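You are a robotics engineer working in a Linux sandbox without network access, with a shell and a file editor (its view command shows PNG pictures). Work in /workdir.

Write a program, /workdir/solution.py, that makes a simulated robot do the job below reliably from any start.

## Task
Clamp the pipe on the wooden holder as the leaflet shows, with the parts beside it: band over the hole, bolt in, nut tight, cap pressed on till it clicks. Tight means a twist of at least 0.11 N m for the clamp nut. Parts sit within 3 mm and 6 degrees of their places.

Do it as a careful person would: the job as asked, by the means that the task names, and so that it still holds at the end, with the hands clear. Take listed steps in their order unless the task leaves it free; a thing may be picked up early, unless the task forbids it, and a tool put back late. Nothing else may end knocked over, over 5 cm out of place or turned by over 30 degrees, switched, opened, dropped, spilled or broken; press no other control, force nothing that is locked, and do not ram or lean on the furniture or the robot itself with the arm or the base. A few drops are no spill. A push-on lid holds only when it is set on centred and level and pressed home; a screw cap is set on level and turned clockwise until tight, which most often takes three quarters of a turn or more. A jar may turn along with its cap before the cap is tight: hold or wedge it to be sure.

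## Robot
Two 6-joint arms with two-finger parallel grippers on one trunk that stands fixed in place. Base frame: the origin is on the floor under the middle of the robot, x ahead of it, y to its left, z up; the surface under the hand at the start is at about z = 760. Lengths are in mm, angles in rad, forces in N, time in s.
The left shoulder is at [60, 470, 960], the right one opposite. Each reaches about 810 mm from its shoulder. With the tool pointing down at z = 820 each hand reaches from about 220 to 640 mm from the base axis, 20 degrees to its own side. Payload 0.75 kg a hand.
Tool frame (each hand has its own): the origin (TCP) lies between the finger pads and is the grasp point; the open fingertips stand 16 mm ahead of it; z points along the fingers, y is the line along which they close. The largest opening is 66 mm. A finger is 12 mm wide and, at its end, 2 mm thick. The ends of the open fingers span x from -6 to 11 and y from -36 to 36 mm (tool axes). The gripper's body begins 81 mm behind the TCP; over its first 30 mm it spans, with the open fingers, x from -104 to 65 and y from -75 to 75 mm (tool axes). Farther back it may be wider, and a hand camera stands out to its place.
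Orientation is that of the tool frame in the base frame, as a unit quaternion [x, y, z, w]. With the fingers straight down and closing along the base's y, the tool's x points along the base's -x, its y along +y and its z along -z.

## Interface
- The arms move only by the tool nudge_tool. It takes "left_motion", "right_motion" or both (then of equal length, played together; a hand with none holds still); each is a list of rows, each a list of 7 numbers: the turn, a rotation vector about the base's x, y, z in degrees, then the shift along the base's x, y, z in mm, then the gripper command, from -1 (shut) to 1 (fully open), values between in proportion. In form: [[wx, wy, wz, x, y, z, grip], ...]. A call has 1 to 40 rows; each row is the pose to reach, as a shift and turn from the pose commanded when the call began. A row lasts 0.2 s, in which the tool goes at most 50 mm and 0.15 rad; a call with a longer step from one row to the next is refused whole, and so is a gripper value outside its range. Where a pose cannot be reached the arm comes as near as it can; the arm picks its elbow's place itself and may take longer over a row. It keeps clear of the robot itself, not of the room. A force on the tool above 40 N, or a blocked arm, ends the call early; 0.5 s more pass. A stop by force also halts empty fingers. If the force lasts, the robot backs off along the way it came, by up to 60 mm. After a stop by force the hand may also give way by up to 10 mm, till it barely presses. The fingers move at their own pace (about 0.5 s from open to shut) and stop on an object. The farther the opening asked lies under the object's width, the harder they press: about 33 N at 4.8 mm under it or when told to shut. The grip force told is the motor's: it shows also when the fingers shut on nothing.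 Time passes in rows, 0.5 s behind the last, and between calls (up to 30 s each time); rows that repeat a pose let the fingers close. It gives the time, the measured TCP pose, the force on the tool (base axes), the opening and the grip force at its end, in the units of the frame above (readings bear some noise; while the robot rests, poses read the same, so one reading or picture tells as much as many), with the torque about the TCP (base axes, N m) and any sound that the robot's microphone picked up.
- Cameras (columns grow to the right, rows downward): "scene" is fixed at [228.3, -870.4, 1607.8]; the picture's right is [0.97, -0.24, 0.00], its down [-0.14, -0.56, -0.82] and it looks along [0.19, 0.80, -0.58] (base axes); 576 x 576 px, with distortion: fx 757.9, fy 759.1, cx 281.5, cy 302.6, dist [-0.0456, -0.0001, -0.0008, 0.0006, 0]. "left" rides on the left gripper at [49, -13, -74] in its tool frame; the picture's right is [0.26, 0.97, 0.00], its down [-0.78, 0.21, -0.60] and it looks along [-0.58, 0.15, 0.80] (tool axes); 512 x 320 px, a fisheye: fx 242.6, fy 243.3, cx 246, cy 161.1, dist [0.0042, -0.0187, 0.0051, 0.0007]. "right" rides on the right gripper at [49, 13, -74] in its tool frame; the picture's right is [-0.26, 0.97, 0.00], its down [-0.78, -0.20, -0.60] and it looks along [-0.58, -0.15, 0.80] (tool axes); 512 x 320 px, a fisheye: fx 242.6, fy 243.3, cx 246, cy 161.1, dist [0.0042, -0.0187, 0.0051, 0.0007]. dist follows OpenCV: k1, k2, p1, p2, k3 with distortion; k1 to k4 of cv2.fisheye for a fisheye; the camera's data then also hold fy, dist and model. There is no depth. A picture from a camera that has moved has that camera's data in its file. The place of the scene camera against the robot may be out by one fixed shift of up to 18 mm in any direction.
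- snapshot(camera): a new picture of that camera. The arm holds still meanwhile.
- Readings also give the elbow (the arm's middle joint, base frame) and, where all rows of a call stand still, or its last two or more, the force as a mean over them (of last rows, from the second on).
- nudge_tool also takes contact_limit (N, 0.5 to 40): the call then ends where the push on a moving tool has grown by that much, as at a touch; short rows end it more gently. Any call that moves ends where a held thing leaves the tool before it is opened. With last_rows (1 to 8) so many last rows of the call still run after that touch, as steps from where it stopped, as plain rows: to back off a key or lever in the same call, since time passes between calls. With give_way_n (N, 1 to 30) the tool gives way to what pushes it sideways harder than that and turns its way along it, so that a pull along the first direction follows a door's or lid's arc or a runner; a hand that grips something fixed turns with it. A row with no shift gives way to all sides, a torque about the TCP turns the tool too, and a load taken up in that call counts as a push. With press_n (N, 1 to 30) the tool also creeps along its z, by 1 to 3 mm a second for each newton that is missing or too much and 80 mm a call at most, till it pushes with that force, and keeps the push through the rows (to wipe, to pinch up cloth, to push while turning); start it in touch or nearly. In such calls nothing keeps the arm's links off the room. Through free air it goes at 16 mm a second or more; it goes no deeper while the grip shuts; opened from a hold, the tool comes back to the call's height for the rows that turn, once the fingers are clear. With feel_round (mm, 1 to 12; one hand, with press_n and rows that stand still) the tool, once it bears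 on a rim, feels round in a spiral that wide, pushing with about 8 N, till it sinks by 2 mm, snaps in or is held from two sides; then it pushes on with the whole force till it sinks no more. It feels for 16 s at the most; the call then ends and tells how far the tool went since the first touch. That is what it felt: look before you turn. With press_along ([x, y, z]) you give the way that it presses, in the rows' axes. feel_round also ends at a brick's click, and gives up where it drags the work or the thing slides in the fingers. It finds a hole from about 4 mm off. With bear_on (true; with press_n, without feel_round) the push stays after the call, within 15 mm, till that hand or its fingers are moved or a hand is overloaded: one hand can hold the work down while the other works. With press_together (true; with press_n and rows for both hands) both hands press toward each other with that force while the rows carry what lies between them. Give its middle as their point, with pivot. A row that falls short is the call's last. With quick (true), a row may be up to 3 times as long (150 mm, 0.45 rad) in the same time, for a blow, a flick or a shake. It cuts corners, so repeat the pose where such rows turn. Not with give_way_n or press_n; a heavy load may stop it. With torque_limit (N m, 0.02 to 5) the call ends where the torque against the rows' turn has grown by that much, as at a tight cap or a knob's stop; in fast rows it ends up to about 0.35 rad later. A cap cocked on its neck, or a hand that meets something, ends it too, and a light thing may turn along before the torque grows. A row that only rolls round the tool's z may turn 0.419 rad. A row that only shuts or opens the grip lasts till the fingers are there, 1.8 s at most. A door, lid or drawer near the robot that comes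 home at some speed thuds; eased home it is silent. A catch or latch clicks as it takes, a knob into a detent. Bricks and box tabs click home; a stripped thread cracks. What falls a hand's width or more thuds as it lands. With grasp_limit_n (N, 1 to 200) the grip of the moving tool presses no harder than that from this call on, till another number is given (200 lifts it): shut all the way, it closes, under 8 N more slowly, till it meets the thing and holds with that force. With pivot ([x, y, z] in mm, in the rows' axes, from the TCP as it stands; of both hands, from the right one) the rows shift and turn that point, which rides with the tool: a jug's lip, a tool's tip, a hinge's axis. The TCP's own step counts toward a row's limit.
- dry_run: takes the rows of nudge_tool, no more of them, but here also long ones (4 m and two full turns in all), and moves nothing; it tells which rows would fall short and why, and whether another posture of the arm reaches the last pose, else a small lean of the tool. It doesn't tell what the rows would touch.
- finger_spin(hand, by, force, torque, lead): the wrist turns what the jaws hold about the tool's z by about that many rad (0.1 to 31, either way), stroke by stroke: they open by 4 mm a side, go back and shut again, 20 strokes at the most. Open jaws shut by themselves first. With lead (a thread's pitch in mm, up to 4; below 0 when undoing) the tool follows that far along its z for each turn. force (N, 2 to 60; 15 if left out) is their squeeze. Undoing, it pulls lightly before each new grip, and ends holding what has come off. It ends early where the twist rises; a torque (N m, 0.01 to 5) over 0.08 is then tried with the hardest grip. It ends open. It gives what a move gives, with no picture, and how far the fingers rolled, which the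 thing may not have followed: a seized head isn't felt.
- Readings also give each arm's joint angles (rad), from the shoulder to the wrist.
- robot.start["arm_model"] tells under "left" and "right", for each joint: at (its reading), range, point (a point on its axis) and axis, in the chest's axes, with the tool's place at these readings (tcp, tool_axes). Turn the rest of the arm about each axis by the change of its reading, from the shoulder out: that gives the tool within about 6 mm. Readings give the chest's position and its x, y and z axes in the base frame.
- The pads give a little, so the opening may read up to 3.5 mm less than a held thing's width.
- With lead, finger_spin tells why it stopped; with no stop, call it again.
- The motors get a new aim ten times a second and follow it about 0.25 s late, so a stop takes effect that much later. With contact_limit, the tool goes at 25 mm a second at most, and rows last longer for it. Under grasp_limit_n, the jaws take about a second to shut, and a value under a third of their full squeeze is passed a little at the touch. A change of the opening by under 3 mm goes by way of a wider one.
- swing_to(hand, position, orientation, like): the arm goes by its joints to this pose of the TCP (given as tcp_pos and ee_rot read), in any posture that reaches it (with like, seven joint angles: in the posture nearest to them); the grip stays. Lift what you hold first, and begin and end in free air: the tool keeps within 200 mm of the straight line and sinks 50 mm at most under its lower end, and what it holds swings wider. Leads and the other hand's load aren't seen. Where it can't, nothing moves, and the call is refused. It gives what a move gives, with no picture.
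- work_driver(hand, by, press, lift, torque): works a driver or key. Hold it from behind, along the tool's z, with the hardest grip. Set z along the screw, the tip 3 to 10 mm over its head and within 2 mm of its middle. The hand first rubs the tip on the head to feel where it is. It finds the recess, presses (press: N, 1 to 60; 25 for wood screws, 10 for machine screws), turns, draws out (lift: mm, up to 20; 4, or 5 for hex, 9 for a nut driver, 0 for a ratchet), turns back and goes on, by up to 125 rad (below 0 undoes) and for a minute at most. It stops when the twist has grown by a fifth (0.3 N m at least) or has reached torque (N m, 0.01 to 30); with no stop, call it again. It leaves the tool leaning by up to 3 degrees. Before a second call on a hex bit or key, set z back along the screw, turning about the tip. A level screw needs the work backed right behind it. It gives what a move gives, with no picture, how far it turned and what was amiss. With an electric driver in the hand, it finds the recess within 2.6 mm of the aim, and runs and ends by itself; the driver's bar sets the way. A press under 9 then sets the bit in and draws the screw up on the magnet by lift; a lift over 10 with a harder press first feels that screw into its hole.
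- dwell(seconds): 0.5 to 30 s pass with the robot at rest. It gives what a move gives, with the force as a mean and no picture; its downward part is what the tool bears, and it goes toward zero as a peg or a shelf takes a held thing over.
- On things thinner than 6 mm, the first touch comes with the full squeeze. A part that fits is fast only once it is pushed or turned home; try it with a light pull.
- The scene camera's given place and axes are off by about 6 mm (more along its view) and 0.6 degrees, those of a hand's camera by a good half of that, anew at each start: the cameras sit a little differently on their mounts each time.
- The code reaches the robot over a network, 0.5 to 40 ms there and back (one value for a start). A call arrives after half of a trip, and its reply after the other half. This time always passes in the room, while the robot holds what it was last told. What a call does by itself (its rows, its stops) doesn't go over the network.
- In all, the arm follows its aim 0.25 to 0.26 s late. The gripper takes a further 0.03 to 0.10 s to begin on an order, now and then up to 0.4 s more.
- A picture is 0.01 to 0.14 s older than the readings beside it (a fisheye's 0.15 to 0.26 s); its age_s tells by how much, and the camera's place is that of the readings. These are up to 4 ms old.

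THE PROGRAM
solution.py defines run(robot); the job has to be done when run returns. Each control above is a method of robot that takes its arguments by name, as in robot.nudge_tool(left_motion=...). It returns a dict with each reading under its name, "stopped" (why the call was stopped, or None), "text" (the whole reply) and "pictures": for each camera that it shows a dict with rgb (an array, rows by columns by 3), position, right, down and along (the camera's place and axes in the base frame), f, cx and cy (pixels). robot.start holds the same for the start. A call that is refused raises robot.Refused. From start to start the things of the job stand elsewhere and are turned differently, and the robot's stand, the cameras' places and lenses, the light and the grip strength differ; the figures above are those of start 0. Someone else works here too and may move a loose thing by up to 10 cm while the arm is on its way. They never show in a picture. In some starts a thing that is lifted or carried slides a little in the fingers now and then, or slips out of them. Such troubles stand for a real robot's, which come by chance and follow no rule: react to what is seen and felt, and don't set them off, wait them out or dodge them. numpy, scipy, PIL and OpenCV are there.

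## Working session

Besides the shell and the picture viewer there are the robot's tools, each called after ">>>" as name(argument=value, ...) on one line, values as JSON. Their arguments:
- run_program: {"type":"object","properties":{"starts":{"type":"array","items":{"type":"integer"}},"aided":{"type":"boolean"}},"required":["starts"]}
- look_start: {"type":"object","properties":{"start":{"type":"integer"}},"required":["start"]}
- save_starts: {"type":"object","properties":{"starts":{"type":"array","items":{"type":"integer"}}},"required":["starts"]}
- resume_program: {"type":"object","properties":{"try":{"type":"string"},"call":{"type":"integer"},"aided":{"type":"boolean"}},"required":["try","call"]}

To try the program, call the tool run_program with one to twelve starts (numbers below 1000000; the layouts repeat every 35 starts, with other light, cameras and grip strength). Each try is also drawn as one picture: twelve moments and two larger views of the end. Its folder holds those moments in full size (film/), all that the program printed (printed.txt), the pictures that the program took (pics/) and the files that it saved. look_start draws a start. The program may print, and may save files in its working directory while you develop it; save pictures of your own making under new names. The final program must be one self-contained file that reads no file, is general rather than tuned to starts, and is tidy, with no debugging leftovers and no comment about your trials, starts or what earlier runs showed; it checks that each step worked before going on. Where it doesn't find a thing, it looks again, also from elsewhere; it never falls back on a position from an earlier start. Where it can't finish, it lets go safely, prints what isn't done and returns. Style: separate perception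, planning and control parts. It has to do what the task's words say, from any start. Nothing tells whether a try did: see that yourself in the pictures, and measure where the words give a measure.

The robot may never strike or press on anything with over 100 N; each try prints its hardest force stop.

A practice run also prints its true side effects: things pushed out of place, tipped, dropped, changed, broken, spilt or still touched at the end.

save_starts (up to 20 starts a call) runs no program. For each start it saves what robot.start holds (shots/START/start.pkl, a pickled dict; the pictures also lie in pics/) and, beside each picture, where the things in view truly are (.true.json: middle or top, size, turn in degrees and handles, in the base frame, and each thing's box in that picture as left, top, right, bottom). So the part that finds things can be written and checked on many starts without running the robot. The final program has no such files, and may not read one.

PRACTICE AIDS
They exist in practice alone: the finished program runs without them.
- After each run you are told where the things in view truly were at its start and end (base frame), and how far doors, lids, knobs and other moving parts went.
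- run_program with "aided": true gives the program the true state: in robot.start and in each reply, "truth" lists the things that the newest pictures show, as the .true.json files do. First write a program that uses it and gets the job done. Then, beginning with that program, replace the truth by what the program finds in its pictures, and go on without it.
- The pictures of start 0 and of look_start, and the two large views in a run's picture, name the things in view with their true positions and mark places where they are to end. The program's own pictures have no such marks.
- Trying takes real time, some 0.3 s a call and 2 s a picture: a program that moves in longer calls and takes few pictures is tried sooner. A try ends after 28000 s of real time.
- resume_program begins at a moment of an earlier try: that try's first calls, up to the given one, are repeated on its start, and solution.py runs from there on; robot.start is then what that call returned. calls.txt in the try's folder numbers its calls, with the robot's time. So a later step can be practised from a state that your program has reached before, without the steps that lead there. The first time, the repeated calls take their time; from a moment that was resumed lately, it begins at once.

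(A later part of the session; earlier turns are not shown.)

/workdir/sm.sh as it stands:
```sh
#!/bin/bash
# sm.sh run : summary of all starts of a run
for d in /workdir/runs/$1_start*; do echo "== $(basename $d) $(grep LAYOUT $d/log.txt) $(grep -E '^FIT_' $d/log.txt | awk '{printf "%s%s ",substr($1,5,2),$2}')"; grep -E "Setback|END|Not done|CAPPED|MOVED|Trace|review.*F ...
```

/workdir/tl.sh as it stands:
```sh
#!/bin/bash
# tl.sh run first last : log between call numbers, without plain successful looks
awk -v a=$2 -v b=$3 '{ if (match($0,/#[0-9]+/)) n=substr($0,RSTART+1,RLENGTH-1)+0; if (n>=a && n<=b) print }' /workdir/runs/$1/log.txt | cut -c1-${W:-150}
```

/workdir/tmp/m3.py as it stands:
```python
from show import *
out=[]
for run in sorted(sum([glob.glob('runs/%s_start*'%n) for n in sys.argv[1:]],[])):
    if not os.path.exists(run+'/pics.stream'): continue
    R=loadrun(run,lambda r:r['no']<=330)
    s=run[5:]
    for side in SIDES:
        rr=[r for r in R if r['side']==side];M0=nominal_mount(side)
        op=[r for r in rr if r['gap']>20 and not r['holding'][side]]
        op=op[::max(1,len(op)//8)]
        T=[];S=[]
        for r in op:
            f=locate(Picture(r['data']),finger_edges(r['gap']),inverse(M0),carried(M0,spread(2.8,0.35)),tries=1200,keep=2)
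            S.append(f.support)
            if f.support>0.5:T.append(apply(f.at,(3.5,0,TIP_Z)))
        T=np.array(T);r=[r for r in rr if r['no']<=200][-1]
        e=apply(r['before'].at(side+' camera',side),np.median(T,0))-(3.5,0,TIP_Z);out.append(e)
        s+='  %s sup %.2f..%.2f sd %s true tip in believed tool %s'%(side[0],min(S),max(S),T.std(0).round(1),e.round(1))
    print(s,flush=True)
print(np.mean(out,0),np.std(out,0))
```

>>> run_program(starts=[142,146,147,148,150,151,152,153,154,155], aided=true)

```text
start 142: the program ran to its end; ended at 999 s after 702 calls; force stops 0; side effects: none; picture: runs/031_start142/film.png
truly, at the start (base frame, mm): steel band clamp middle [517.0, -202.0, 773.0], turned -128.0 degrees; short carriage bolt middle [435.0, -69.0, 775.0], turned 64.0 degrees; clamp nut middle [357.0, -28.0, 764.0], turned -120.0 degrees; white end cap middle [369.0, -178.0, 773.0], turned -124.0 degrees; tall socket middle [382.0, 36.0, 792.0], turned -97.0 degrees; clamp leaflet middle [676.0, 50.0, 854.0], turned -99.0 degrees
truly, at the end (base frame, mm): steel band clamp middle [500.0, 8.0, 810.0], turned -90.0 degrees; short carriage bolt middle [482.0, 8.0, 813.0], turned 84.0 degrees; clamp nut middle [482.0, 8.0, 821.0], turned -101.0 degrees; white end cap middle [516.0, -64.0, 810.0], turned 0.0 degrees; tall socket middle [382.0, 36.0, 792.0], turned -97.0 degrees
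truly, parts that move: spare repair clamp sprung half turns from 0 (shut) to 60 (open) degrees: 16.4 at the start, 16.4 to 16.4 on the way, 16.4 at the end

start 146: the program ran to its end; ended at 980 s after 612 calls; force stops 0; side effects: none; picture: runs/031_start146/film.png
truly, at the start (base frame, mm): steel band clamp middle [569.0, -204.0, 773.0], turned -89.0 degrees; short carriage bolt middle [396.0, -206.0, 775.0], turned 85.0 degrees; clamp nut middle [393.0, 32.0, 764.0], turned -132.0 degrees; white end cap middle [474.0, -239.0, 773.0], turned 20.0 degrees; tall socket middle [356.0, -14.0, 792.0], turned -106.0 degrees; clamp leaflet middle [614.0, 88.0, 854.0], turned -81.0 degrees
truly, at the end (base frame, mm): steel band clamp middle [450.0, -41.0, 810.0], turned -90.0 degrees; short carriage bolt middle [432.0, -41.0, 813.0], turned 84.0 degrees; clamp nut middle [432.0, -41.0, 821.0], turned -143.0 degrees; white end cap middle [466.0, -114.0, 810.0], turned -180.0 degrees; tall socket middle [356.0, -14.0, 792.0], turned -106.0 degrees; spare repair clamp sprung half middle [376.0, -731.0, 990.0], turned to 16.4 degrees (shut 0.0, open 60.0); spare repair clamp middle [370.0, -732.0, 965.0], turned -80.0 degrees
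truly, parts that move: spare repair clamp sprung half turns from 0 (shut) to 60 (open) degrees: 16.4 at the start, 16.4 to 16.4 on the way, 16.4 at the end; blue bleed cock turns from 0 (shut) to 90 (open) degrees: 0 at the start, 0 to 0 on the way, 0 at the end; red supply valve lever turns from 0 (shut) to 90 (open) degrees: 0 at the start, 0 to 0 on the way, 0 at the end; hose connector release collar slides from 0 (shut) to 4 (open) mm: -0 at the start, -0 to -0 on the way, -0 at the end; gauge needle turns from 0 (shut) to 270 (open) degrees: -0 at the start, -0 to -0 on the way, -0 at the end

start 147: the program ran to its end; ended at 775 s after 435 calls; force stops 0; side effects: none; picture: runs/031_start147/film.png
truly, at the start (base frame, mm): steel band clamp middle [573.0, -161.0, 773.0], turned -100.0 degrees; short carriage bolt middle [350.0, -61.0, 775.0], turned -99.0 degrees; clamp nut middle [375.0, 74.0, 764.0], turned 118.0 degrees; white end cap middle [389.0, -252.0, 773.0], turned 98.0 degrees; tall socket middle [358.0, 144.0, 792.0], turned -120.0 degrees; clamp leaflet middle [605.0, 150.0, 854.0], turned -94.0 degrees
truly, at the end (base frame, mm): steel band clamp middle [450.0, 9.0, 810.0], turned -90.0 degrees; short carriage bolt middle [432.0, 9.0, 813.0], turned -96.0 degrees; clamp nut middle [432.0, 9.0, 821.0], turned 84.0 degrees; white end cap middle [466.0, -64.0, 810.0], turned 180.0 degrees; tall socket middle [358.0, 144.0, 792.0], turned -120.0 degrees; spare repair clamp sprung half middle [376.0, -681.0, 990.0], turned to 16.4 degrees (shut 0.0, open 60.0); spare repair clamp middle [370.0, -682.0, 965.0], turned -80.0 degrees; clamp leaflet middle [605.0, 150.0, 854.0], turned -94.0 degrees
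truly, parts that move: spare repair clamp sprung half turns from 0 (shut) to 60 (open) degrees: 16.4 at the start, 16.4 to 16.4 on the way, 16.4 at the end; blue bleed cock turns from 0 (shut) to 90 (open) degrees: 0 at the start, 0 to 0 on the way, 0 at the end; red supply valve lever turns from 0 (shut) to 90 (open) degrees: 0 at the start, 0 to 0 on the way, 0 at the end; hose connector release collar slides from 0 (shut) to 4 (open) mm: -0 at the start, -0 to -0 on the way, -0 at the end

start 148: the program ran to its end; ended at 966 s after 572 calls; force stops 0; side effects: none; picture: runs/031_start148/film.png
truly, at the start (base frame, mm): steel band clamp middle [570.0, -87.0, 773.0], turned -78.0 degrees; short carriage bolt middle [374.0, 14.0, 775.0], turned 40.0 degrees; clamp nut middle [429.0, -68.0, 764.0], turned 140.0 degrees; white end cap middle [483.0, -275.0, 773.0], turned -179.0 degrees; tall socket middle [299.0, 93.0, 792.0], turned -64.0 degrees; clamp leaflet middle [635.0, 149.0, 854.0], turned -70.0 degrees
truly, at the end (base frame, mm): steel band clamp middle [450.0, 61.0, 810.0], turned -90.0 degrees; short carriage bolt middle [432.0, 61.0, 813.0], turned 83.0 degrees; clamp nut middle [432.0, 61.0, 821.0], turned 96.0 degrees; white end cap middle [466.0, -14.0, 810.0], turned 180.0 degrees; tall socket middle [299.0, 93.0, 792.0], turned -64.0 degrees; steel parts dish middle [570.0, -640.0, 981.0], turned -90.0 degrees; carriage bolt middle [339.0, -747.0, 968.0], turned 120.0 degrees; 3/8 inch hex nut middle [338.0, -744.0, 968.0], turned 120.0 degrees; clamp leaflet middle [635.0, 149.0, 854.0], turned -70.0 degrees
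truly, parts that move: spare repair clamp sprung half turns from 0 (shut) to 60 (open) degrees: 16.4 at the start, 16.4 to 16.4 on the way, 16.4 at the end; blue bleed cock turns from 0 (shut) to 90 (open) degrees: 0 at the start, 0 to 0 on the way, 0 at the end; hose connector release collar slides from 0 (shut) to 4 (open) mm: -0 at the start, -0 to -0 on the way, -0 at the end; red supply valve lever turns from 0 (shut) to 90 (open) degrees: 0 at the start, 0 to 0 on the way, 0 at the end

start 150: the program ran to its end; ended at 827 s after 449 calls; force stops 0; side effects: none; picture: runs/031_start150/film.png
truly, at the start (base frame, mm): steel band clamp middle [555.0, -91.0, 773.0], turned -89.0 degrees; short carriage bolt middle [358.0, 3.0, 775.0], turned 172.0 degrees; clamp nut middle [397.0, -84.0, 764.0], turned 75.0 degrees; white end cap middle [485.0, -202.0, 773.0], turned 112.0 degrees; tall socket middle [378.0, 130.0, 792.0], turned -122.0 degrees; spare repair clamp sprung half middle [426.0, -581.0, 990.0], turned to 16.4 degrees (shut 0.0, open 60.0); spare repair clamp middle [420.0, -582.0, 965.0], turned -80.0 degrees
truly, at the end (base frame, mm): steel band clamp middle [500.0, 110.0, 810.0], turned -90.0 degrees; short carriage bolt middle [482.0, 110.0, 813.0], turned 173.0 degrees; clamp nut middle [482.0, 110.0, 821.0], turned 49.0 degrees; white end cap middle [516.0, 36.0, 810.0], turned -180.0 degrees; spare repair clamp sprung half middle [426.0, -581.0, 990.0], turned to 16.4 degrees (shut 0.0, open 60.0); tall socket middle [378.0, 130.0, 792.0], turned -122.0 degrees; carriage bolt middle [390.0, -697.0, 968.0], turned 120.0 degrees; steel parts dish middle [620.0, -590.0, 981.0], turned -90.0 degrees
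truly, parts that move: spare repair clamp sprung half turns from 0 (shut) to 60 (open) degrees: 16.4 at the start, 16.4 to 16.4 on the way, 16.4 at the end; blue bleed cock turns from 0 (shut) to 90 (open) degrees: 0 at the start, 0 to 0 on the way, 0 at the end

start 151: the program ran to its end; ended at 781 s after 380 calls; force stops 0; side effects: none; picture: runs/031_start151/film.png
truly, at the start (base frame, mm): steel band clamp middle [471.0, 38.0, 773.0], turned -128.0 degrees; short carriage bolt middle [358.0, 150.0, 775.0], turned -4.0 degrees; clamp nut middle [429.0, 122.0, 764.0], turned 89.0 degrees; white end cap middle [368.0, -101.0, 773.0], turned -91.0 degrees; tall socket middle [444.0, 256.0, 792.0], turned -112.0 degrees; clamp leaflet middle [679.0, 332.0, 854.0], turned -91.0 degrees
truly, at the end (base frame, mm): steel band clamp middle [500.0, 209.0, 810.0], turned -90.0 degrees; short carriage bolt middle [482.0, 209.0, 813.0], turned -6.0 degrees; clamp nut middle [482.0, 209.0, 821.0], turned 53.0 degrees; white end cap middle [516.0, 136.0, 810.0], turned 0.0 degrees; spare repair clamp sprung half middle [426.0, -481.0, 990.0], turned to 16.4 degrees (shut 0.0, open 60.0); spare repair clamp middle [420.0, -482.0, 965.0], turned -80.0 degrees; carriage bolt middle [390.0, -597.0, 968.0], turned 120.0 degrees; tall socket middle [444.0, 256.0, 792.0], turned -112.0 degrees; small 7/16 inch socket middle [500.0, -630.0, 974.0], turned -90.0 degrees; steel parts dish middle [620.0, -490.0, 981.0], turned -90.0 degrees; large 3/4 inch socket middle [500.0, -690.0, 974.0], turned -50.0 degrees; top tool cabinet drawer middle [406.0, -720.0, 872.0], slid to 0.0 (shut 0.0, open 375.0); clamp leaflet middle [679.0, 332.0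, 854.0], turned -91.0 degrees
truly, parts that move: spare repair clamp sprung half turns from 0 (shut) to 60 (open) degrees: 16.4 at the start, 16.4 to 16.4 on the way, 16.4 at the end; top tool cabinet drawer slides from 0 (shut) to 375 (open) mm: 0 at the start, 0 to 0 on the way, 0 at the end; red supply valve lever turns from 0 (shut) to 90 (open) degrees: 0 at the start, 0 to 0 on the way, 0 at the end; hose connector release collar slides from 0 (shut) to 4 (open) mm: -0 at the start, -0 to -0 on the way, -0 at the end

start 152: the program ran to its end; ended at 928 s after 500 calls; force stops 2, the hardest at 40 N; side effects: none; picture: runs/031_start152/film.png
truly, at the start (base frame, mm): steel band clamp middle [453.0, -127.0, 773.0], turned -118.0 degrees; short carriage bolt middle [363.0, -140.0, 775.0], turned 133.0 degrees; clamp nut middle [392.0, -3.0, 764.0], turned -109.0 degrees; white end cap middle [504.0, -221.0, 773.0], turned 3.0 degrees; tall socket middle [394.0, 65.0, 792.0], turned -120.0 degrees; clamp leaflet middle [681.0, 61.0, 854.0], turned -88.0 degrees; spare repair clamp sprung half middle [426.0, -631.0, 990.0], turned to 16.4 degrees (shut 0.0, open 60.0); spare repair clamp middle [420.0, -632.0, 965.0], turned -80.0 degrees
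truly, at the end (base frame, mm): steel band clamp middle [500.0, 60.0, 810.0], turned -90.0 degrees; short carriage bolt middle [482.0, 60.0, 813.0], turned 84.0 degrees; clamp nut middle [482.0, 60.0, 821.0], turned -79.0 degrees; white end cap middle [516.0, -14.0, 810.0], turned -180.0 degrees; spare repair clamp sprung half middle [426.0, -631.0, 990.0], turned to 16.4 degrees (shut 0.0, open 60.0); spare repair clamp middle [420.0, -632.0, 965.0], turned -80.0 degrees; tall socket middle [394.0, 65.0, 792.0], turned -120.0 degrees
truly, parts that move: spare repair clamp sprung half turns from 0 (shut) to 60 (open) degrees: 16.4 at the start, 16.4 to 16.4 on the way, 16.4 at the end

start 153: the program ran to its end; ended at 866 s after 480 calls; force stops 0; side effects: none; picture: runs/031_start153/film.png
truly, at the start (base frame, mm): steel band clamp middle [538.0, -144.0, 773.0], turned -85.0 degrees; short carriage bolt middle [451.0, -115.0, 775.0], turned -51.0 degrees; clamp nut middle [337.0, 64.0, 764.0], turned -41.0 degrees; white end cap middle [380.0, -103.0, 773.0], turned 170.0 degrees; tall socket middle [340.0, 109.0, 792.0], turned -76.0 degrees; clamp leaflet middle [657.0, 109.0, 854.0], turned -96.0 degrees
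truly, at the end (base frame, mm): steel band clamp middle [450.0, 60.0, 810.0], turned -90.0 degrees; short carriage bolt middle [432.0, 60.0, 813.0], turned -96.0 degrees; clamp nut middle [432.0, 60.0, 821.0], turned -25.0 degrees; white end cap middle [466.0, -14.0, 810.0], turned 2.0 degrees; spare repair clamp sprung half middle [376.0, -631.0, 990.0], turned to 16.4 degrees (shut 0.0, open 60.0); spare repair clamp middle [370.0, -632.0, 965.0], turned -80.0 degrees; tall socket middle [340.0, 109.0, 792.0], turned -76.0 degrees; carriage bolt middle [339.0, -747.0, 968.0], turned 120.0 degrees; 3/8 inch hex nut middle [338.0, -744.0, 968.0], turned 120.0 degrees; steel parts dish middle [570.0, -640.0, 981.0], turned -90.0 degrees
truly, parts that move: spare repair clamp sprung half turns from 0 (shut) to 60 (open) degrees: 16.4 at the start, 16.4 to 16.4 on the way, 16.4 at the end; red supply valve lever turns from 0 (shut) to 90 (open) degrees: 0 at the start, 0 to 0 on the way, 0 at the end; blue bleed cock turns from 0 (shut) to 90 (open) degrees: 0 at the start, 0 to 0 on the way, 0 at the end

start 154: the program ran to its end; ended at 769 s after 398 calls; force stops 0; side effects: none; picture: runs/031_start154/film.png
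truly, at the start (base frame, mm): steel band clamp middle [536.0, 40.0, 773.0], turned -109.0 degrees; short carriage bolt middle [394.0, 89.0, 775.0], turned -3.0 degrees; clamp nut middle [390.0, 134.0, 764.0], turned 103.0 degrees; white end cap middle [365.0, -20.0, 773.0], turned 133.0 degrees; tall socket middle [441.0, 305.0, 792.0], turned -94.0 degrees; clamp leaflet middle [665.0, 277.0, 854.0], turned -78.0 degrees
truly, at the end (base frame, mm): steel band clamp middle [500.0, 209.0, 810.0], turned -90.0 degrees; short carriage bolt middle [482.0, 209.0, 813.0], turned -7.0 degrees; clamp nut middle [482.0, 209.0, 821.0], turned 110.0 degrees; white end cap middle [516.0, 136.0, 810.0], turned -180.0 degrees; spare repair clamp sprung half middle [426.0, -481.0, 990.0], turned to 16.4 degrees (shut 0.0, open 60.0); spare repair clamp middle [420.0, -482.0, 965.0], turned -80.0 degrees; tall socket middle [441.0, 305.0, 792.0], turned -94.0 degrees; small 7/16 inch socket middle [500.0, -630.0, 974.0], turned -90.0 degrees; steel parts dish middle [620.0, -490.0, 981.0], turned -90.0 degrees; large 3/4 inch socket middle [500.0, -690.0, 974.0], turned -50.0 degrees; clamp leaflet middle [665.0, 277.0, 854.0], turned -78.0 degrees; top tool cabinet drawer middle [406.0, -720.0, 872.0], slid to 0.0 (shut 0.0, open 375.0)
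truly, parts that move: spare repair clamp sprung half turns from 0 (shut) to 60 (open) degrees: 16.4 at the start, 16.4 to 16.4 on the way, 16.4 at the end; top tool cabinet drawer slides from 0 (shut) to 375 (open) mm: 0 at the start, 0 to 0 on the way, 0 at the end; hose connector release collar slides from 0 (shut) to 4 (open) mm: -0 at the start, -0 to -0 on the way, -0 at the end

start 155: the program ran to its end; ended at 1276 s after 1013 calls; force stops 0; side effects: none; picture: runs/031_start155/film.png
truly, at the start (base frame, mm): steel band clamp middle [426.0, -184.0, 773.0], turned -113.0 degrees; short carriage bolt middle [309.0, -36.0, 775.0], turned -171.0 degrees; clamp nut middle [358.0, 18.0, 764.0], turned 138.0 degrees; white end cap middle [337.0, -321.0, 773.0], turned -52.0 degrees; tall socket middle [349.0, -87.0, 792.0], turned -87.0 degrees; clamp leaflet middle [651.0, 39.0, 854.0], turned -90.0 degrees; spare repair clamp sprung half middle [376.0, -681.0, 990.0], turned to 16.4 degrees (shut 0.0, open 60.0)
truly, at the end (base frame, mm): steel band clamp middle [450.0, 9.0, 810.0], turned -90.0 degrees; short carriage bolt middle [432.0, 9.0, 813.0], turned 174.0 degrees; clamp nut middle [432.0, 9.0, 821.0], turned 80.0 degrees; white end cap middle [466.0, -64.0, 810.0], turned 0.0 degrees; tall socket middle [349.0, -87.0, 792.0], turned -87.0 degrees; spare repair clamp sprung half middle [376.0, -681.0, 990.0], turned to 16.4 degrees (shut 0.0, open 60.0); spare repair clamp middle [370.0, -682.0, 965.0], turned -80.0 degrees
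truly, parts that move: spare repair clamp sprung half turns from 0 (shut) to 60 (open) degrees: 16.4 at the start, 16.4 to 16.4 on the way, 16.4 at the end
```

```bash
cd /workdir && cp tmp/solution_028_good.py solution.py; cp -r src tmp/src_031; ./sm.sh 031; ./py tmp/m3.py 031 | tail -1
```

```text
== 031_start142 LAYOUT 2 [517.3, 9.700000000000003] BA#30 BO#102 NU#178 CA#636 
  MOVED cap [369.0, -178.0, 773.0] -> [358.0, -108.0, 773.0] -123.0 0 at #640
  MOVED cap [358.0, -107.0, 773.0] -> [353.0, -82.0, 773.0] -123.0 0 at #642
END calls 702 wall 1220 cpu 45 mem 195 {'nudge_tool': (511, 1012), 'snapshot': (191, 164)}
== 031_start146 LAYOUT 6 [467.29999999999995, -40.3] BA#42 BO#88 NU#169 NU#221 CA#572 
Setback: the nut slipped out of the fingers.
END calls 612 wall 1188 cpu 37 mem 211 {'nudge_tool': (468, 1021), 'snapshot': (144, 131)}
== 031_start147 LAYOUT 7 [467.29999999999995, 9.700000000000003] BA#31 BO#74 NU#167 CA#396 
  MOVED bolt [350.0, -61.0, 775.0] -> [361.0, 22.0, 775.0] -98.0 0 at #77
END calls 435 wall 1053 cpu 34 mem 194 {'nudge_tool': (297, 883), 'snapshot': (138, 137)}
== 031_start148 LAYOUT 8 [467.29999999999995, 59.7] BA#31 BA#60 BA#98 BO#152 NU#276 CA#533 
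Setback: the band slipped out of the fingers.
  #60 review {'band': np.False_}
Setback: the band slipped out of the fingers.
  #98 review {'band': np.False_}
  MOVED bolt [374.0, 14.0, 775.0] -> [333.0, 77.0, 775.0] 46.0 0 at #154
END calls 572 wall 1192 cpu 41 mem 194 {'nudge_tool': (403, 992), 'snapshot': (169, 158)}
== 031_start150 LAYOUT 10 [517.3, 109.7] BA#32 BO#137 NU#213 CA#388 
  MOVED cap [485.0, -202.0, 773.0] -> [540.0, -264.0, 773.0] 115.0 0 at #390
END calls 449 wall 1068 cpu 35 mem 195 {'nudge_tool': (304, 890), 'snapshot': (145, 143)}
== 031_start151 LAYOUT 11 [517.3, 209.7] BA#54 BO#99 NU#176 CA#311 
  #311 review {'band': np.True_, 'bolt': np.True_, 'nut': np.False_}
END calls 380 wall 945 cpu 31 mem 217 {'nudge_tool': (249, 789), 'snapshot': (131, 125)}
== 031_start152 LAYOUT 12 [517.3, 59.7] BA#32 BA#99 BA#125 BO#155 NU#268 CA#458 
  #88 nudge_tool: stopped in row 5 (right hand): the force on the tool passed its limit at 40 N (the readings 
Setback: the band ran into something.
  #114 nudge_tool: stopped in row 6 (right hand): the force on the tool passed its limit at 40 N (the readings
Setback: the band ran into something.
  #458 review {'band': np.True_, 'bolt': np.True_, 'nut': np.False_}
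END calls 500 wall 1158 cpu 34 mem 195 {'nudge_tool': (355, 982), 'snapshot': (145, 142)}
== 031_start153 LAYOUT 13 [467.29999999999995, 59.7] BA#56 BO#101 BO#238 NU#285 CA#437 
  MOVED bolt [451.0, -115.0, 775.0] -> [398.0, -156.0, 775.0] -44.0 0 at #104
Setback: the bolt is not home.
  #437 review {'band': np.True_, 'bolt': np.True_, 'nut': np.False_}
END calls 480 wall 1054 cpu 37 mem 229 {'nudge_tool': (318, 861), 'snapshot': (162, 156)}
== 031_start154 LAYOUT 14 [517.3, 209.7] BA#35 BO#79 NU#155 CA#288 CA#356 
Setback: the cap has swung in the fingers.
  #356 review {'band': np.True_, 'bolt': np.True_, 'nut': np.False_}
END calls 398 wall 961 cpu 32 mem 194 {'nudge_tool': (260, 800), 'snapshot': (138, 129)}
== 031_start155 LAYOUT 15 [467.29999999999995, 9.700000000000003] BA#31 BA#55 BA#93 BO#157 NU#269 CA#948 
Setback: the band slipped out of the fingers.
  #55 review {'band': np.False_}
Setback: the band slipped out of the fingers.
  #93 review {'band': np.False_}
  #948 review {'band': np.True_, 'bolt': np.True_, 'nut': np.False_}
  MOVED cap [337.0, -321.0, 773.0] -> [415.0, -377.0, 773.0] -60.0 0 at #949
END calls 1013 wall 1445 cpu 52 mem 194 {'nudge_tool': (800, 1210), 'snapshot': (213, 183)}
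[ 0.    0.02 -0.12] [0.1  0.09 0.2 ]
```

```bash
cd /workdir && W=150 ./tl.sh 031_start152 32 155 | grep -v "^LOCATE\|^INSPECT" | head -110
```

```text
  #32 find band 0.72 ('(-52 -194 15)', 'T', '(-64 -187 13)') n8
  #32 find cap 0.75 ('(-14 -281 0)', 'T', '(-13 -281 13)') n8
  #32 find socket 0.60 ('(-122 5 0)', 'T', '(-123 5 32)') n8
  #32 find bolt 0.69 ('(-155 -200 0)', 'T', '(-154 -200 15)') n8
  #32 find nut 0.58 ('(-124 -66 0)', 'T', '(-125 -63 4)') n8
FIT_BAND  #32 t103
  #34 r band ok 0.42 n220 d1.8/0 (-51.2 -194.6 15.5) r-10.0 y-29 E(-0.6 -0.2 -0.6) T t11 y-28
  #34 inspect 1.39
  #34 plan band ('right', 27, '(-123 -329 16)')
PICK right band #34 t109
  #37 r band ok 0.49 n166 d1.4/0 (-51.6 -195.0 15.5) r-10.0 y-29 E(-1.1 -0.7 -0.6) T t11 y-28
  #39 r band ok 0.49 n169 d1.0/0 (-51.4 -194.9 15.5) r-10.0 y-29 E(-0.9 -0.7 -0.6) T t11 y-28
  #42 r band ok 0.44 n166 d0.9/0 (-51.4 -194.9 15.6) r-10.0 y-29 E(-0.9 -0.6 -0.6) T t11 y-28
  #43 settle r True n1 q2 1.12 (0.4 0.4 1.9)(0.6 -0.3 0.2) F(4 3 -1)
  #44 step r (0.3 -0.4 -0.8)(0.2 -0.3 0.4) F(-3 -4 1) tip(-38.6 -174.2 10.0)
  #45 set_gap r 31.8 f 23.5
  #47 r band ok 0.37 n147 d2.9/2 (-52.0 -194.8 50.9) r-12.2 y-28 E(-0.5 -0.8 0.1) T t10 y-27 slip(-1 -2 2 0 -2 1)
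PUT_DOWN right #47 t126
  #49 r band ok 0.33 n147 d0.6/2 (-122.3 -328.4 40.3) r12.9 y-180 E(-0.4 -1.7 1.7) T t9 y181 slip(-0 -2 2 -0 -4 1)
  #50 line r (-0.6 -0.3 -1.0)(0.1 0.0 0.3) F(3 1 2) tip(-124.9 -353.8 14.3)
  #51 line r (0.6 -0.0 4.1)(0.0 -0.3 0.0) F(0 -1 11) tip(-124.3 -353.8 10.3)
  #52 line r (0.4 -0.1 3.7)(0.0 -0.2 0.2) F(1 -1 8) tip(-123.9 -353.9 9.9)
  #53 line r (0.1 0.1 3.6)(0.1 -0.2 -0.0) F(4 2 5) tip(-123.8 -353.8 9.8)
  #59 r band ok 0.34 n168 d2.8/2 (-123.4 -328.9 15.7) r11.0 y-178 E(-2.4 -1.7 -0.4) T t11 y182
  #59 inspect 1.15
  #59 plan band ('right', 22, False)
PICK right band #59 t155
  #62 r band ok 0.46 n206 d3.2/0 (-122.0 -329.2 15.6) r11.0 y-179 E(-1.0 -2.1 -0.4) T t11 y182
  #64 r band ok 0.41 n196 d0.6/0 (-122.1 -329.2 15.6) r11.1 y-179 E(-1.1 -2.1 -0.4) T t11 y182
  #67 r band ok 0.38 n180 d0.8/0 (-122.0 -329.1 15.6) r11.1 y-179 E(-1.0 -2.1 -0.4) T t11 y182
  #68 step r (-0.8 0.4 0.3)(-0.6 0.4 0.6) F(-7 -7 4) tip(-124.8 -307.4 11.5)
  #71 settle r True n3 q2 1.28 (-0.6 1.1 1.0)(0.1 0.5 -0.3) F(0 3 1)
  #72 set_gap r 31.7 f 22.9
  #74 r band ok 0.34 n163 d2.3/1 (-121.2 -328.1 51.6) r11.1 y180 E(-0.2 -1.4 0.5) T t9 y180 slip(0 0 2 0 -0 -1)
SLIP_ON  #74 t179
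  #77 r band ok 0.32 n166 d1.0/2 (-0.8 -133.0 60.6) r-0.9 y-0 E(-0.5 -0.3 2.3) T t18 y0 slip(0 1 2 -2 -1 -1)
  #79 r band ok 0.35 n165 d0.6/1 (-0.8 -133.5 60.7) r-0.5 y-0 E(-0.5 -0.7 1.5) T t18 y0 slip(0 1 1 -3 -0 -1)
  #80 l band NO 0.24 n227 d0.0/0 (-0.8 -133.5 60.7) r-0.5 y-0 E(-0.5 -0.7 1.5) T t18 y0 slip(0 1 1 -3 -0 -1)
  #81 line r (0.5 -0.5 -0.7)(-0.0 -0.0 0.2) F(11 8 -3) tip(0.5 -150.4 60.8)
  #82 r band ok 0.34 n181 d0.4/2 (-0.9 -126.6 62.6) r-0.8 y-0 E(-0.6 0.2 1.3) T t15 y0 slip(0 1 1 -5 -1 -1)
  #83 l band NO 0.20 n225 d0.0/0 (-0.9 -126.6 62.6) r-0.8 y-0 E(-0.6 0.2 1.3) T t15 y0 slip(0 1 1 -5 -1 -1)
  #84 settle r True n1 q2 1.19 (0.2 -0.5 0.8)(-1.4 -0.5 -0.1) F(-2 -1 -0)
  #85 line r (0.5 -2.4 -0.2)(-0.3 -0.2 0.3) F(0 -1 5) tip(1.2 -126.0 41.4)
  #86 r holder NO 0.25 n56 d0.0/0 
  #86 r band ok 0.35 n165 d1.6/3 (-0.2 -103.9 50.6) r-0.4 y-0 E(0.1 -0.0 1.5) T t8 y1 slip(-0 1 2 -2 -1 -2)
  #87 l band NO 0.23 n225 d0.0/0 (-0.2 -103.9 50.6) r-0.4 y-0 E(0.1 -0.0 1.5) T t8 y1 slip(-0 1 2 -2 -1 -2)
  #88 nudge_tool: stopped in row 5 (right hand): the force on the tool passed its limit at 40 N (the readings are from after the stop); the commanded 
  #88 line r (2.6 -47.4 -1.4)(0.7 -0.5 1.7) F(5 1 4) tip(2.7 -124.9 39.8)
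Setback: the band ran into something.
FREE_HANDS  #88 t223
TAKE_STOCK band #93 t238
  #95 l band ok 0.27 n198 d0.9/0 (-0.1 -102.4 49.2) r7.7 y0 E(0.4 0.3 1.4) T t8 y1
  #97 l band ok 0.32 n49 d0.6/0 (-0.0 -102.6 49.3) r7.3 y-0 E(0.4 0.1 1.3) T t8 y1
  #99 l band ok 0.30 n226 d1.3/1 (-0.0 -101.2 49.2) r8.2 y-0 E(0.4 1.5 1.5) T t8 y1
  #99 review {'band': np.True_}
FIT_BAND  #99 t256
  #99 plan band ('right', 22, False)
PICK right band #99 t257
  #103 r band ok 0.35 n207 d2.1/2 (0.1 -102.5 49.2) r6.7 y0 E(0.5 0.1 1.1) T t8 y1
  #105 r band ok 0.34 n197 d0.8/0 (0.1 -102.8 49.2) r6.6 y0 E(0.5 -0.2 1.1) T t8 y1
  #108 r band ok 0.29 n181 d0.4/0 (0.2 -102.9 49.3) r6.5 y0 E(0.6 -0.3 1.1) T t8 y1
  #109 step r (-0.2 -1.5 -2.0)(0.7 0.1 -0.9) F(-4 -2 3) tip(0.1 -125.6 42.4)
  #111 settle r True n2 q2 1.15 (0.7 0.0 -1.0)(1.4 -0.4 -0.9) F(2 1 0)
  #112 set_gap r 31.6 f 23.3
  #114 nudge_tool: stopped in row 6 (right hand): the force on the tool passed its limit at 40 N (the readings are from after the stop); the commanded
  #114 line r (0.0 -45.7 -1.5)(-1.1 4.6 0.7) F(-3 -2 3) tip(0.5 -121.3 40.8)
Setback: the band ran into something.
FREE_HANDS  #114 t290
TAKE_STOCK band #119 t306
  #121 l band ok 0.24 n198 d0.8/1 (-0.0 -100.7 49.2) r8.2 y-0 E(1.4 0.0 1.5) T t8 y-1
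  #123 l band ok 0.28 n50 d0.6/0 (-0.0 -101.6 49.3) r-35.0 y-0 E(4.2 -0.9 -9.9) T t8 y-1
  #125 l band ok 0.29 n226 d1.7/2 (-0.1 -100.6 49.2) r6.6 y-0 E(1.3 0.1 1.1) T t8 y-1
  #125 review {'band': np.True_}
FIT_BAND  #125 t319
  #125 plan band ('right', 22, False)
PICK right band #125 t319
  #129 r band ok 0.39 n207 d0.6/1 (-0.1 -101.0 49.2) r6.2 y-0 E(1.3 -0.3 0.9) T t8 y-1
  #131 r band ok 0.31 n197 d0.9/0 (-0.0 -101.3 49.2) r6.2 y-0 E(1.4 -0.5 1.0) T t8 y-1
  #134 r band ok 0.28 n181 d0.8/0 (-0.0 -101.3 49.3) r6.3 y-0 E(1.4 -0.6 1.0) T t8 y-1
  #135 settle r True n1 q2 1.15 (1.3 -0.6 0.3)(-0.0 -0.4 -0.4) F(7 4 -0)
  #136 step r (1.7 -0.2 0.6)(0.7 -0.3 -0.5) F(0 0 3) tip(1.6 -122.8 45.1)
  #138 settle r True n2 q2 1.15 (0.8 -1.3 0.2)(0.1 -0.3 -0.3) F(1 1 -1)
  #139 set_gap r 31.8 f 23.5
  #141 line r (-0.6 3.1 1.3)(0.4 -0.1 0.0) F(-8 -11 2) tip(-0.0 -74.6 45.3)
  #142 r band ok 0.36 n158 d3.0/1 (-1.2 -54.8 51.4) r0.6 y-0 E(0.1 -0.9 0.6) T t2 y0 slip(-1 -3 -1 0 -0 -0)
  #143 l band ok 0.27 n211 d0.7/1 (-1.2 -54.6 50.9) r1.0 y-0 E(0.1 -0.8 0.2) T t2 y0 slip(-1 -3 -1 0 0 -0)
  #144 line r (-0.3 1.9 1.3)(0.3 -0.5 -0.2) F(-11 -15 1) tip(0.1 -18.9 46.1)
  #145 r band ok 0.35 n159 d0.8/1 (-0.8 1.7 51.3) r0.1 y-1 E(0.5 0.7 1.3) T t2 y0 slip(-0 -2 -0 -0 -0 -1)
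  #146 l band ok 0.27 n214 d0.5/1 (-1.0 1.5 51.0) r0.8 y-1 E(0.3 0.3 1.3) T t2 y0 slip(-0 -2 -1 0 0 -1)
  #147 step r (0.2 1.8 -0.2)(-0.2 -0.2 -0.2) F(8 7 0) tip(0.3 -18.4 45.9)
  #148 step r (0.2 1.5 0.4)(-0.7 -0.5 -0.4) F(11 9 -6) tip(0.2 -20.4 46.5)
  #149 r band ok 0.30 n159 d0.7/1 (-0.6 0.2 51.6) r1.3 y-1 E(0.7 0.3 2.0) T t1 y0 slip(-0 -2 -0 0 1 -1)
  #150 l band ok 0.29 n214 d0.7/1 (-0.9 0.1 51.1) r1.7 y-1 E(0.4 0.1 1.6) T t1 y0 slip(-1 -2 -1 0 2 -1)
LEAVE  #150 t361
  #154 r band ok 0.28 n200 d0.8/0 (-0.1 0.6 49.4) r-4.8 y-0 E(1.2 0.3 0.0) T t5 y0
  #155 l band ok 0.29 n223 d0.1/0 (-0.2 0.6 49.3) r-5.1 y-0 E(1.2 0.3 -0.1) T t5 y0
FIT_BOLT  #155 t367
```

```bash
cd /workdir && SC=3 COLS=3 ./py show.py runs/031_start152 83,86,87,95,99,143 "band:[0,10,0]"
```

```text
(no output)
```

View /workdir/tmp/a.png

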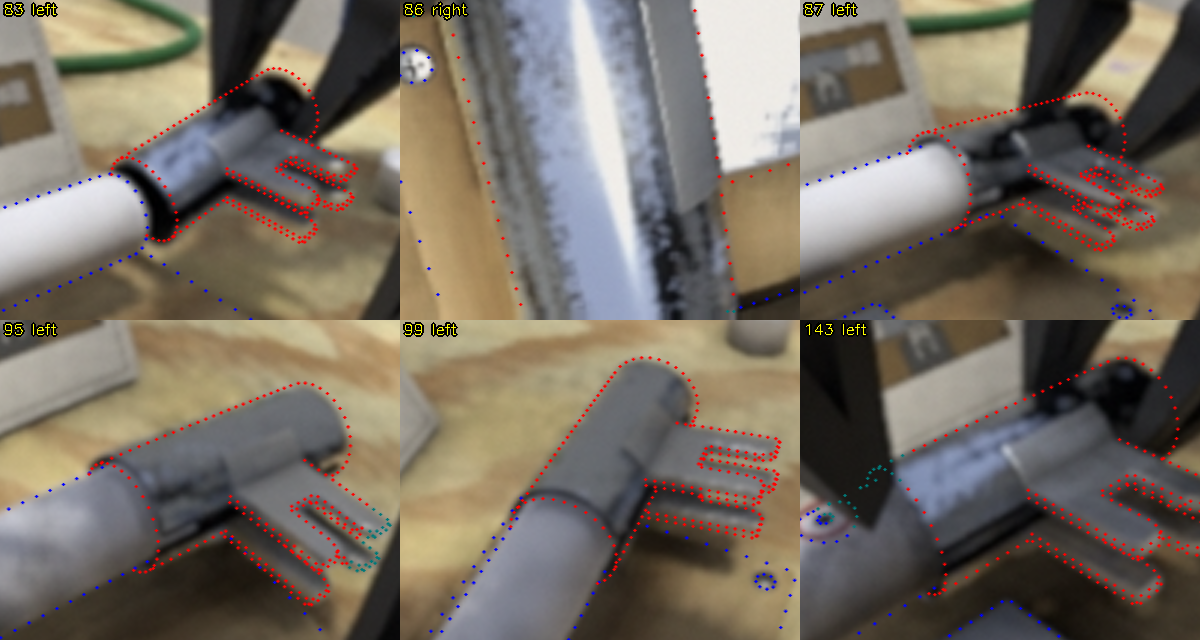

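```bash
cd /workdir && for d in runs/031_*; do echo "== $d"; awk '/^SLIP_ON/{c++; on=1} /^LEAVE/{if(on) exit} /^Setback/{on=0} on&&/ band /{print}' $d/log.txt | sed 's/n[0-9]* d[0-9./]* //' | awk '{print}' | tail -12 | head -8 | awk 'NR==1||NR==2||NR==3||NR==4||NR==7||NR==8' | cut -c1-120; done
```

```text
== runs/031_start142
  #79 r band ok 0.40 (-2.1 -135.7 62.5) r-0.8 y-1 E(0.2 -0.9 -0.7) T t15 y0 slip(-0 -1 1 1 1 -1)
  #80 l band ok 0.38 (-1.7 -135.8 63.9) r-1.8 y-1 E(0.6 -1.0 0.4) T t15 y0 slip(0 -1 2 1 0 -1)
  #82 r band ok 0.34 (-0.4 -127.2 61.8) r0.1 y-1 E(0.9 -1.3 0.8) T t14 y0 slip(0 -0 2 1 0 -1)
  #83 l band ok 0.40 (-0.5 -127.1 62.1) r-0.4 y-1 E(0.8 -1.1 0.9) T t14 y0 slip(0 -0 2 1 -0 -1)
  #89 r band ok 0.36 (-1.5 -50.8 50.7) r0.4 y-0 E(-0.2 -0.9 0.8) T t1 y0 slip(0 -1 3 2 0 -1)
  #90 l band ok 0.38 (-1.4 -50.4 50.8) r0.2 y-0 E(-0.1 -0.6 0.9) T t1 y0 slip(0 -1 3 3 0 -1)
== runs/031_start146
  #61 r band ok 0.37 (1.3 -133.5 63.0) r-0.6 y-0 E(-0.4 -0.8 -0.2) T t14 y0 slip(-0 0 -2 -1 0 -0)
  #62 l band ok 0.30 (1.9 -134.0 63.7) r-0.0 y-0 E(0.2 -1.2 0.7) T t14 y0 slip(-0 0 -2 0 1 -0)
  #64 r band ok 0.34 (-0.2 -127.0 63.0) r0.3 y-1 E(1.1 -0.9 -0.0) T t14 y0 slip(0 0 -2 -1 1 -2)
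  #65 l band ok 0.30 (-0.1 -127.1 63.2) r0.7 y-1 E(1.2 -0.9 0.3) T t14 y0 slip(0 -0 -2 -1 1 -2)
  #73 r band ok 0.36 (-1.1 -53.3 49.7) r-0.1 y-1 E(0.2 -2.4 -0.3) T t1 y0 slip(-0 0 -1 2 0 -1)
  #74 l band ok 0.30 (-1.2 -52.8 49.5) r-0.3 y-0 E(0.1 -2.0 -0.6) T t1 y0 slip(-0 0 -1 1 -0 -1)
== runs/031_start147
  #51 r band NO 0.25 (0.7 -134.7 60.6) r0.8 y0 E(1.0 -1.0 0.8) T t19 y-1 slip(0 0 1 -1 0 -0)
  #52 l band ok 0.33 (0.7 -134.7 60.4) r0.6 y0 E(1.0 -1.0 0.6) T t19 y-1 slip(0 0 1 -1 0 -0)
  #54 r band ok 0.27 (0.1 -126.8 63.1) r0.1 y-3 E(1.4 -0.4 -0.1) T t16 y-1 slip(1 0 1 -1 0 -3)
  #55 l band ok 0.36 (-0.2 -126.8 63.2) r0.7 y-2 E(1.2 -0.4 0.3) T t16 y-1 slip(1 0 1 -2 1 -2)
  #61 r band ok 0.33 (-1.6 -51.0 50.2) r-0.2 y-0 E(-0.3 -1.1 0.1) T t0 y0 slip(-0 1 3 -0 0 -1)
  #62 l band ok 0.38 (-1.5 -50.5 50.4) r-0.7 y-0 E(-0.2 -0.8 0.2) T t0 y0 slip(-0 1 3 -1 -0 -1)
== runs/031_start148
  #131 r band ok 0.46 (-1.3 -134.8 63.3) r0.3 y0 E(1.0 -2.2 1.4) T t14 y0 slip(0 0 0 0 1 -0)
  #133 r band ok 0.46 (-1.0 -134.2 63.1) r0.8 y0 E(0.3 -2.5 1.3) T t13 y0 slip(0 1 -0 0 1 -0)
  #134 l band ok 0.31 (-0.9 -133.9 62.5) r1.0 y0 E(0.4 -2.3 0.8) T t13 y0 slip(0 1 -0 0 1 -0)
  #136 r band ok 0.55 (-2.2 -126.8 61.9) r0.5 y0 E(1.1 -2.1 1.1) T t14 y0 slip(0 1 -0 -0 1 -0)
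  #141 l band ok 0.33 (0.3 -104.9 49.8) r-0.4 y-0 E(1.6 -3.1 0.7) T t1 y0 slip(1 -0 0 1 1 -1)
  #143 r band ok 0.48 (-0.5 -53.5 50.8) r0.5 y-0 E(0.8 -2.8 0.9) T t1 y0 slip(1 -0 1 1 1 -1)
== runs/031_start150
  #110 l band ok 0.36 (-1.6 -131.0 60.9) r-0.3 y0 E(0.7 2.6 1.9) T t13 y0 slip(-0 -1 0 -0 1 0)
  #111 r band ok 0.46 (-1.7 -133.2 59.6) r-0.7 y0 E(0.6 0.4 0.5) T t13 y0 slip(0 -2 -0 -0 1 0)
  #113 l band ok 0.39 (-0.7 -123.4 57.8) r0.1 y0 E(0.6 0.3 -0.1) T t12 y0 slip(0 -2 -0 -0 1 0)
  #114 r band ok 0.38 (-0.8 -123.6 57.4) r0.5 y-0 E(0.5 0.1 -0.4) T t12 y0 slip(0 -2 -0 -0 1 0)
  #123 l band ok 0.52 (0.6 -53.4 50.7) r1.7 y-0 E(1.9 -0.6 0.1) T t2 y0 slip(-0 -2 -1 1 1 -0)
  #124 r band ok 0.34 (0.6 -53.8 50.3) r1.3 y-0 E(1.9 -1.0 -0.4) T t2 y0 slip(-0 -2 -1 1 1 -0)
== runs/031_start151
  #74 l band ok 0.36 (-2.0 -134.0 61.2) r-0.6 y0 E(1.3 -1.4 -3.0) T t12 y0 slip(0 -1 0 -0 -0 -0)
  #75 r band ok 0.39 (-1.8 -134.0 62.0) r0.3 y0 E(1.5 -1.3 -1.9) T t12 y0 slip(0 -1 0 -0 1 -0)
  #77 l band ok 0.36 (-1.1 -125.7 60.7) r0.1 y-0 E(1.2 -0.9 -1.3) T t12 y0 slip(0 -1 0 -0 1 0)
  #78 r band ok 0.35 (-1.1 -125.7 60.9) r0.2 y-0 E(1.2 -0.8 -1.0) T t12 y0 slip(0 -1 0 -0 1 0)
  #84 l band ok 0.41 (0.9 -48.8 47.9) r1.9 y-0 E(1.2 -0.1 -1.5) T t2 y0 slip(1 -1 1 -1 -1 -0)
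  #85 r band ok 0.37 (0.9 -48.8 48.4) r2.4 y-0 E(1.2 0.0 -1.0) T t2 y0 slip(1 -1 1 -0 -0 -1)
== runs/031_start152
  #77 r band ok 0.32 (-0.8 -133.0 60.6) r-0.9 y-0 E(-0.5 -0.3 2.3) T t18 y0 slip(0 1 2 -2 -1 -1)
  #79 r band ok 0.35 (-0.8 -133.5 60.7) r-0.5 y-0 E(-0.5 -0.7 1.5) T t18 y0 slip(0 1 1 -3 -0 -1)
  #80 l band NO 0.24 (-0.8 -133.5 60.7) r-0.5 y-0 E(-0.5 -0.7 1.5) T t18 y0 slip(0 1 1 -3 -0 -1)
  #82 r band ok 0.34 (-0.9 -126.6 62.6) r-0.8 y-0 E(-0.6 0.2 1.3) T t15 y0 slip(0 1 1 -5 -1 -1)
  #87 l band NO 0.23 (-0.2 -103.9 50.6) r-0.4 y-0 E(0.1 -0.0 1.5) T t8 y1 slip(-0 1 2 -2 -1 -2)
== runs/031_start153
  #79 r band ok 0.35 (-0.5 -135.4 58.7) r0.7 y-2 E(-0.2 -1.0 -2.3) T t15 y-2 slip(1 1 -0 0 1 -2)
  #81 r band ok 0.41 (-0.3 -134.4 59.4) r0.4 y-2 E(0.1 -1.0 -1.7) T t15 y-2 slip(1 1 0 1 1 -2)
  #82 l band ok 0.34 (0.7 -134.1 61.1) r-0.3 y-2 E(1.0 -0.8 -0.1) T t15 y-2 slip(1 1 1 0 0 -2)
  #84 r band ok 0.42 (-1.6 -128.3 61.2) r0.0 y-2 E(0.7 -1.1 0.1) T t14 y-2 slip(1 1 1 0 0 -2)
  #90 l band ok 0.26 (-1.7 -100.5 49.9) r-0.6 y-2 E(0.6 -0.4 -0.2) T t0 y-1 slip(1 1 2 3 0 -2)
  #92 r band ok 0.36 (-1.2 -53.1 49.9) r0.9 y-1 E(0.2 -0.1 0.1) T t1 y0 slip(1 1 3 3 1 -2)
== runs/031_start154
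  #55 l band ok 0.34 (-0.9 -134.0 62.7) r0.1 y1 E(0.4 0.3 -1.2) T t13 y1 slip(-1 -0 2 -1 1 1)
  #56 r band ok 0.32 (-0.9 -134.5 63.0) r0.9 y1 E(0.4 -0.0 -0.7) T t13 y1 slip(-1 -0 2 0 2 1)
  #58 l band ok 0.37 (-0.7 -126.3 61.1) r-0.2 y1 E(-0.4 0.1 -0.9) T t13 y1 slip(-1 -0 2 -0 1 1)
  #59 r band ok 0.30 (-0.7 -126.5 61.0) r-0.1 y1 E(-0.4 -0.1 -0.9) T t13 y1 slip(-1 -1 2 0 1 1)
  #65 l band ok 0.38 (-0.4 -49.4 49.8) r0.7 y1 E(0.9 -0.8 -1.0) T t4 y1 slip(-1 -1 2 -2 0 0)
  #66 r band ok 0.34 (-0.2 -49.6 49.8) r2.1 y1 E(1.1 -1.1 -0.6) T t4 y1 slip(-1 -1 2 -1 2 0)
== runs/031_start155
  #128 r band ok 0.39 (2.1 -135.3 61.4) r4.0 y-0 E(1.4 -0.4 -0.5) T t15 y1 slip(-0 0 -0 1 4 1)
  #129 l band ok 0.38 (2.3 -135.1 62.5) r2.5 y0 E(1.7 -0.4 0.2) T t15 y1 slip(-0 0 0 0 3 1)
  #131 r band ok 0.40 (-0.1 -127.8 60.6) r-0.6 y0 E(2.2 -0.2 -0.5) T t14 y1 slip(-0 0 -0 1 2 1)
  #132 l band ok 0.35 (-0.1 -127.7 60.8) r-0.8 y1 E(2.2 -0.2 -0.4) T t14 y1 slip(-0 0 -0 0 2 1)
  #142 r band ok 0.38 (-0.0 -53.0 49.6) r1.9 y0 E(1.3 -0.3 0.2) T t0 y1 slip(0 0 1 2 3 0)
  #143 l band ok 0.33 (0.2 -52.7 50.1) r0.4 y-0 E(1.5 0.0 0.3) T t0 y1 slip(0 0 1 3 1 -0)
```

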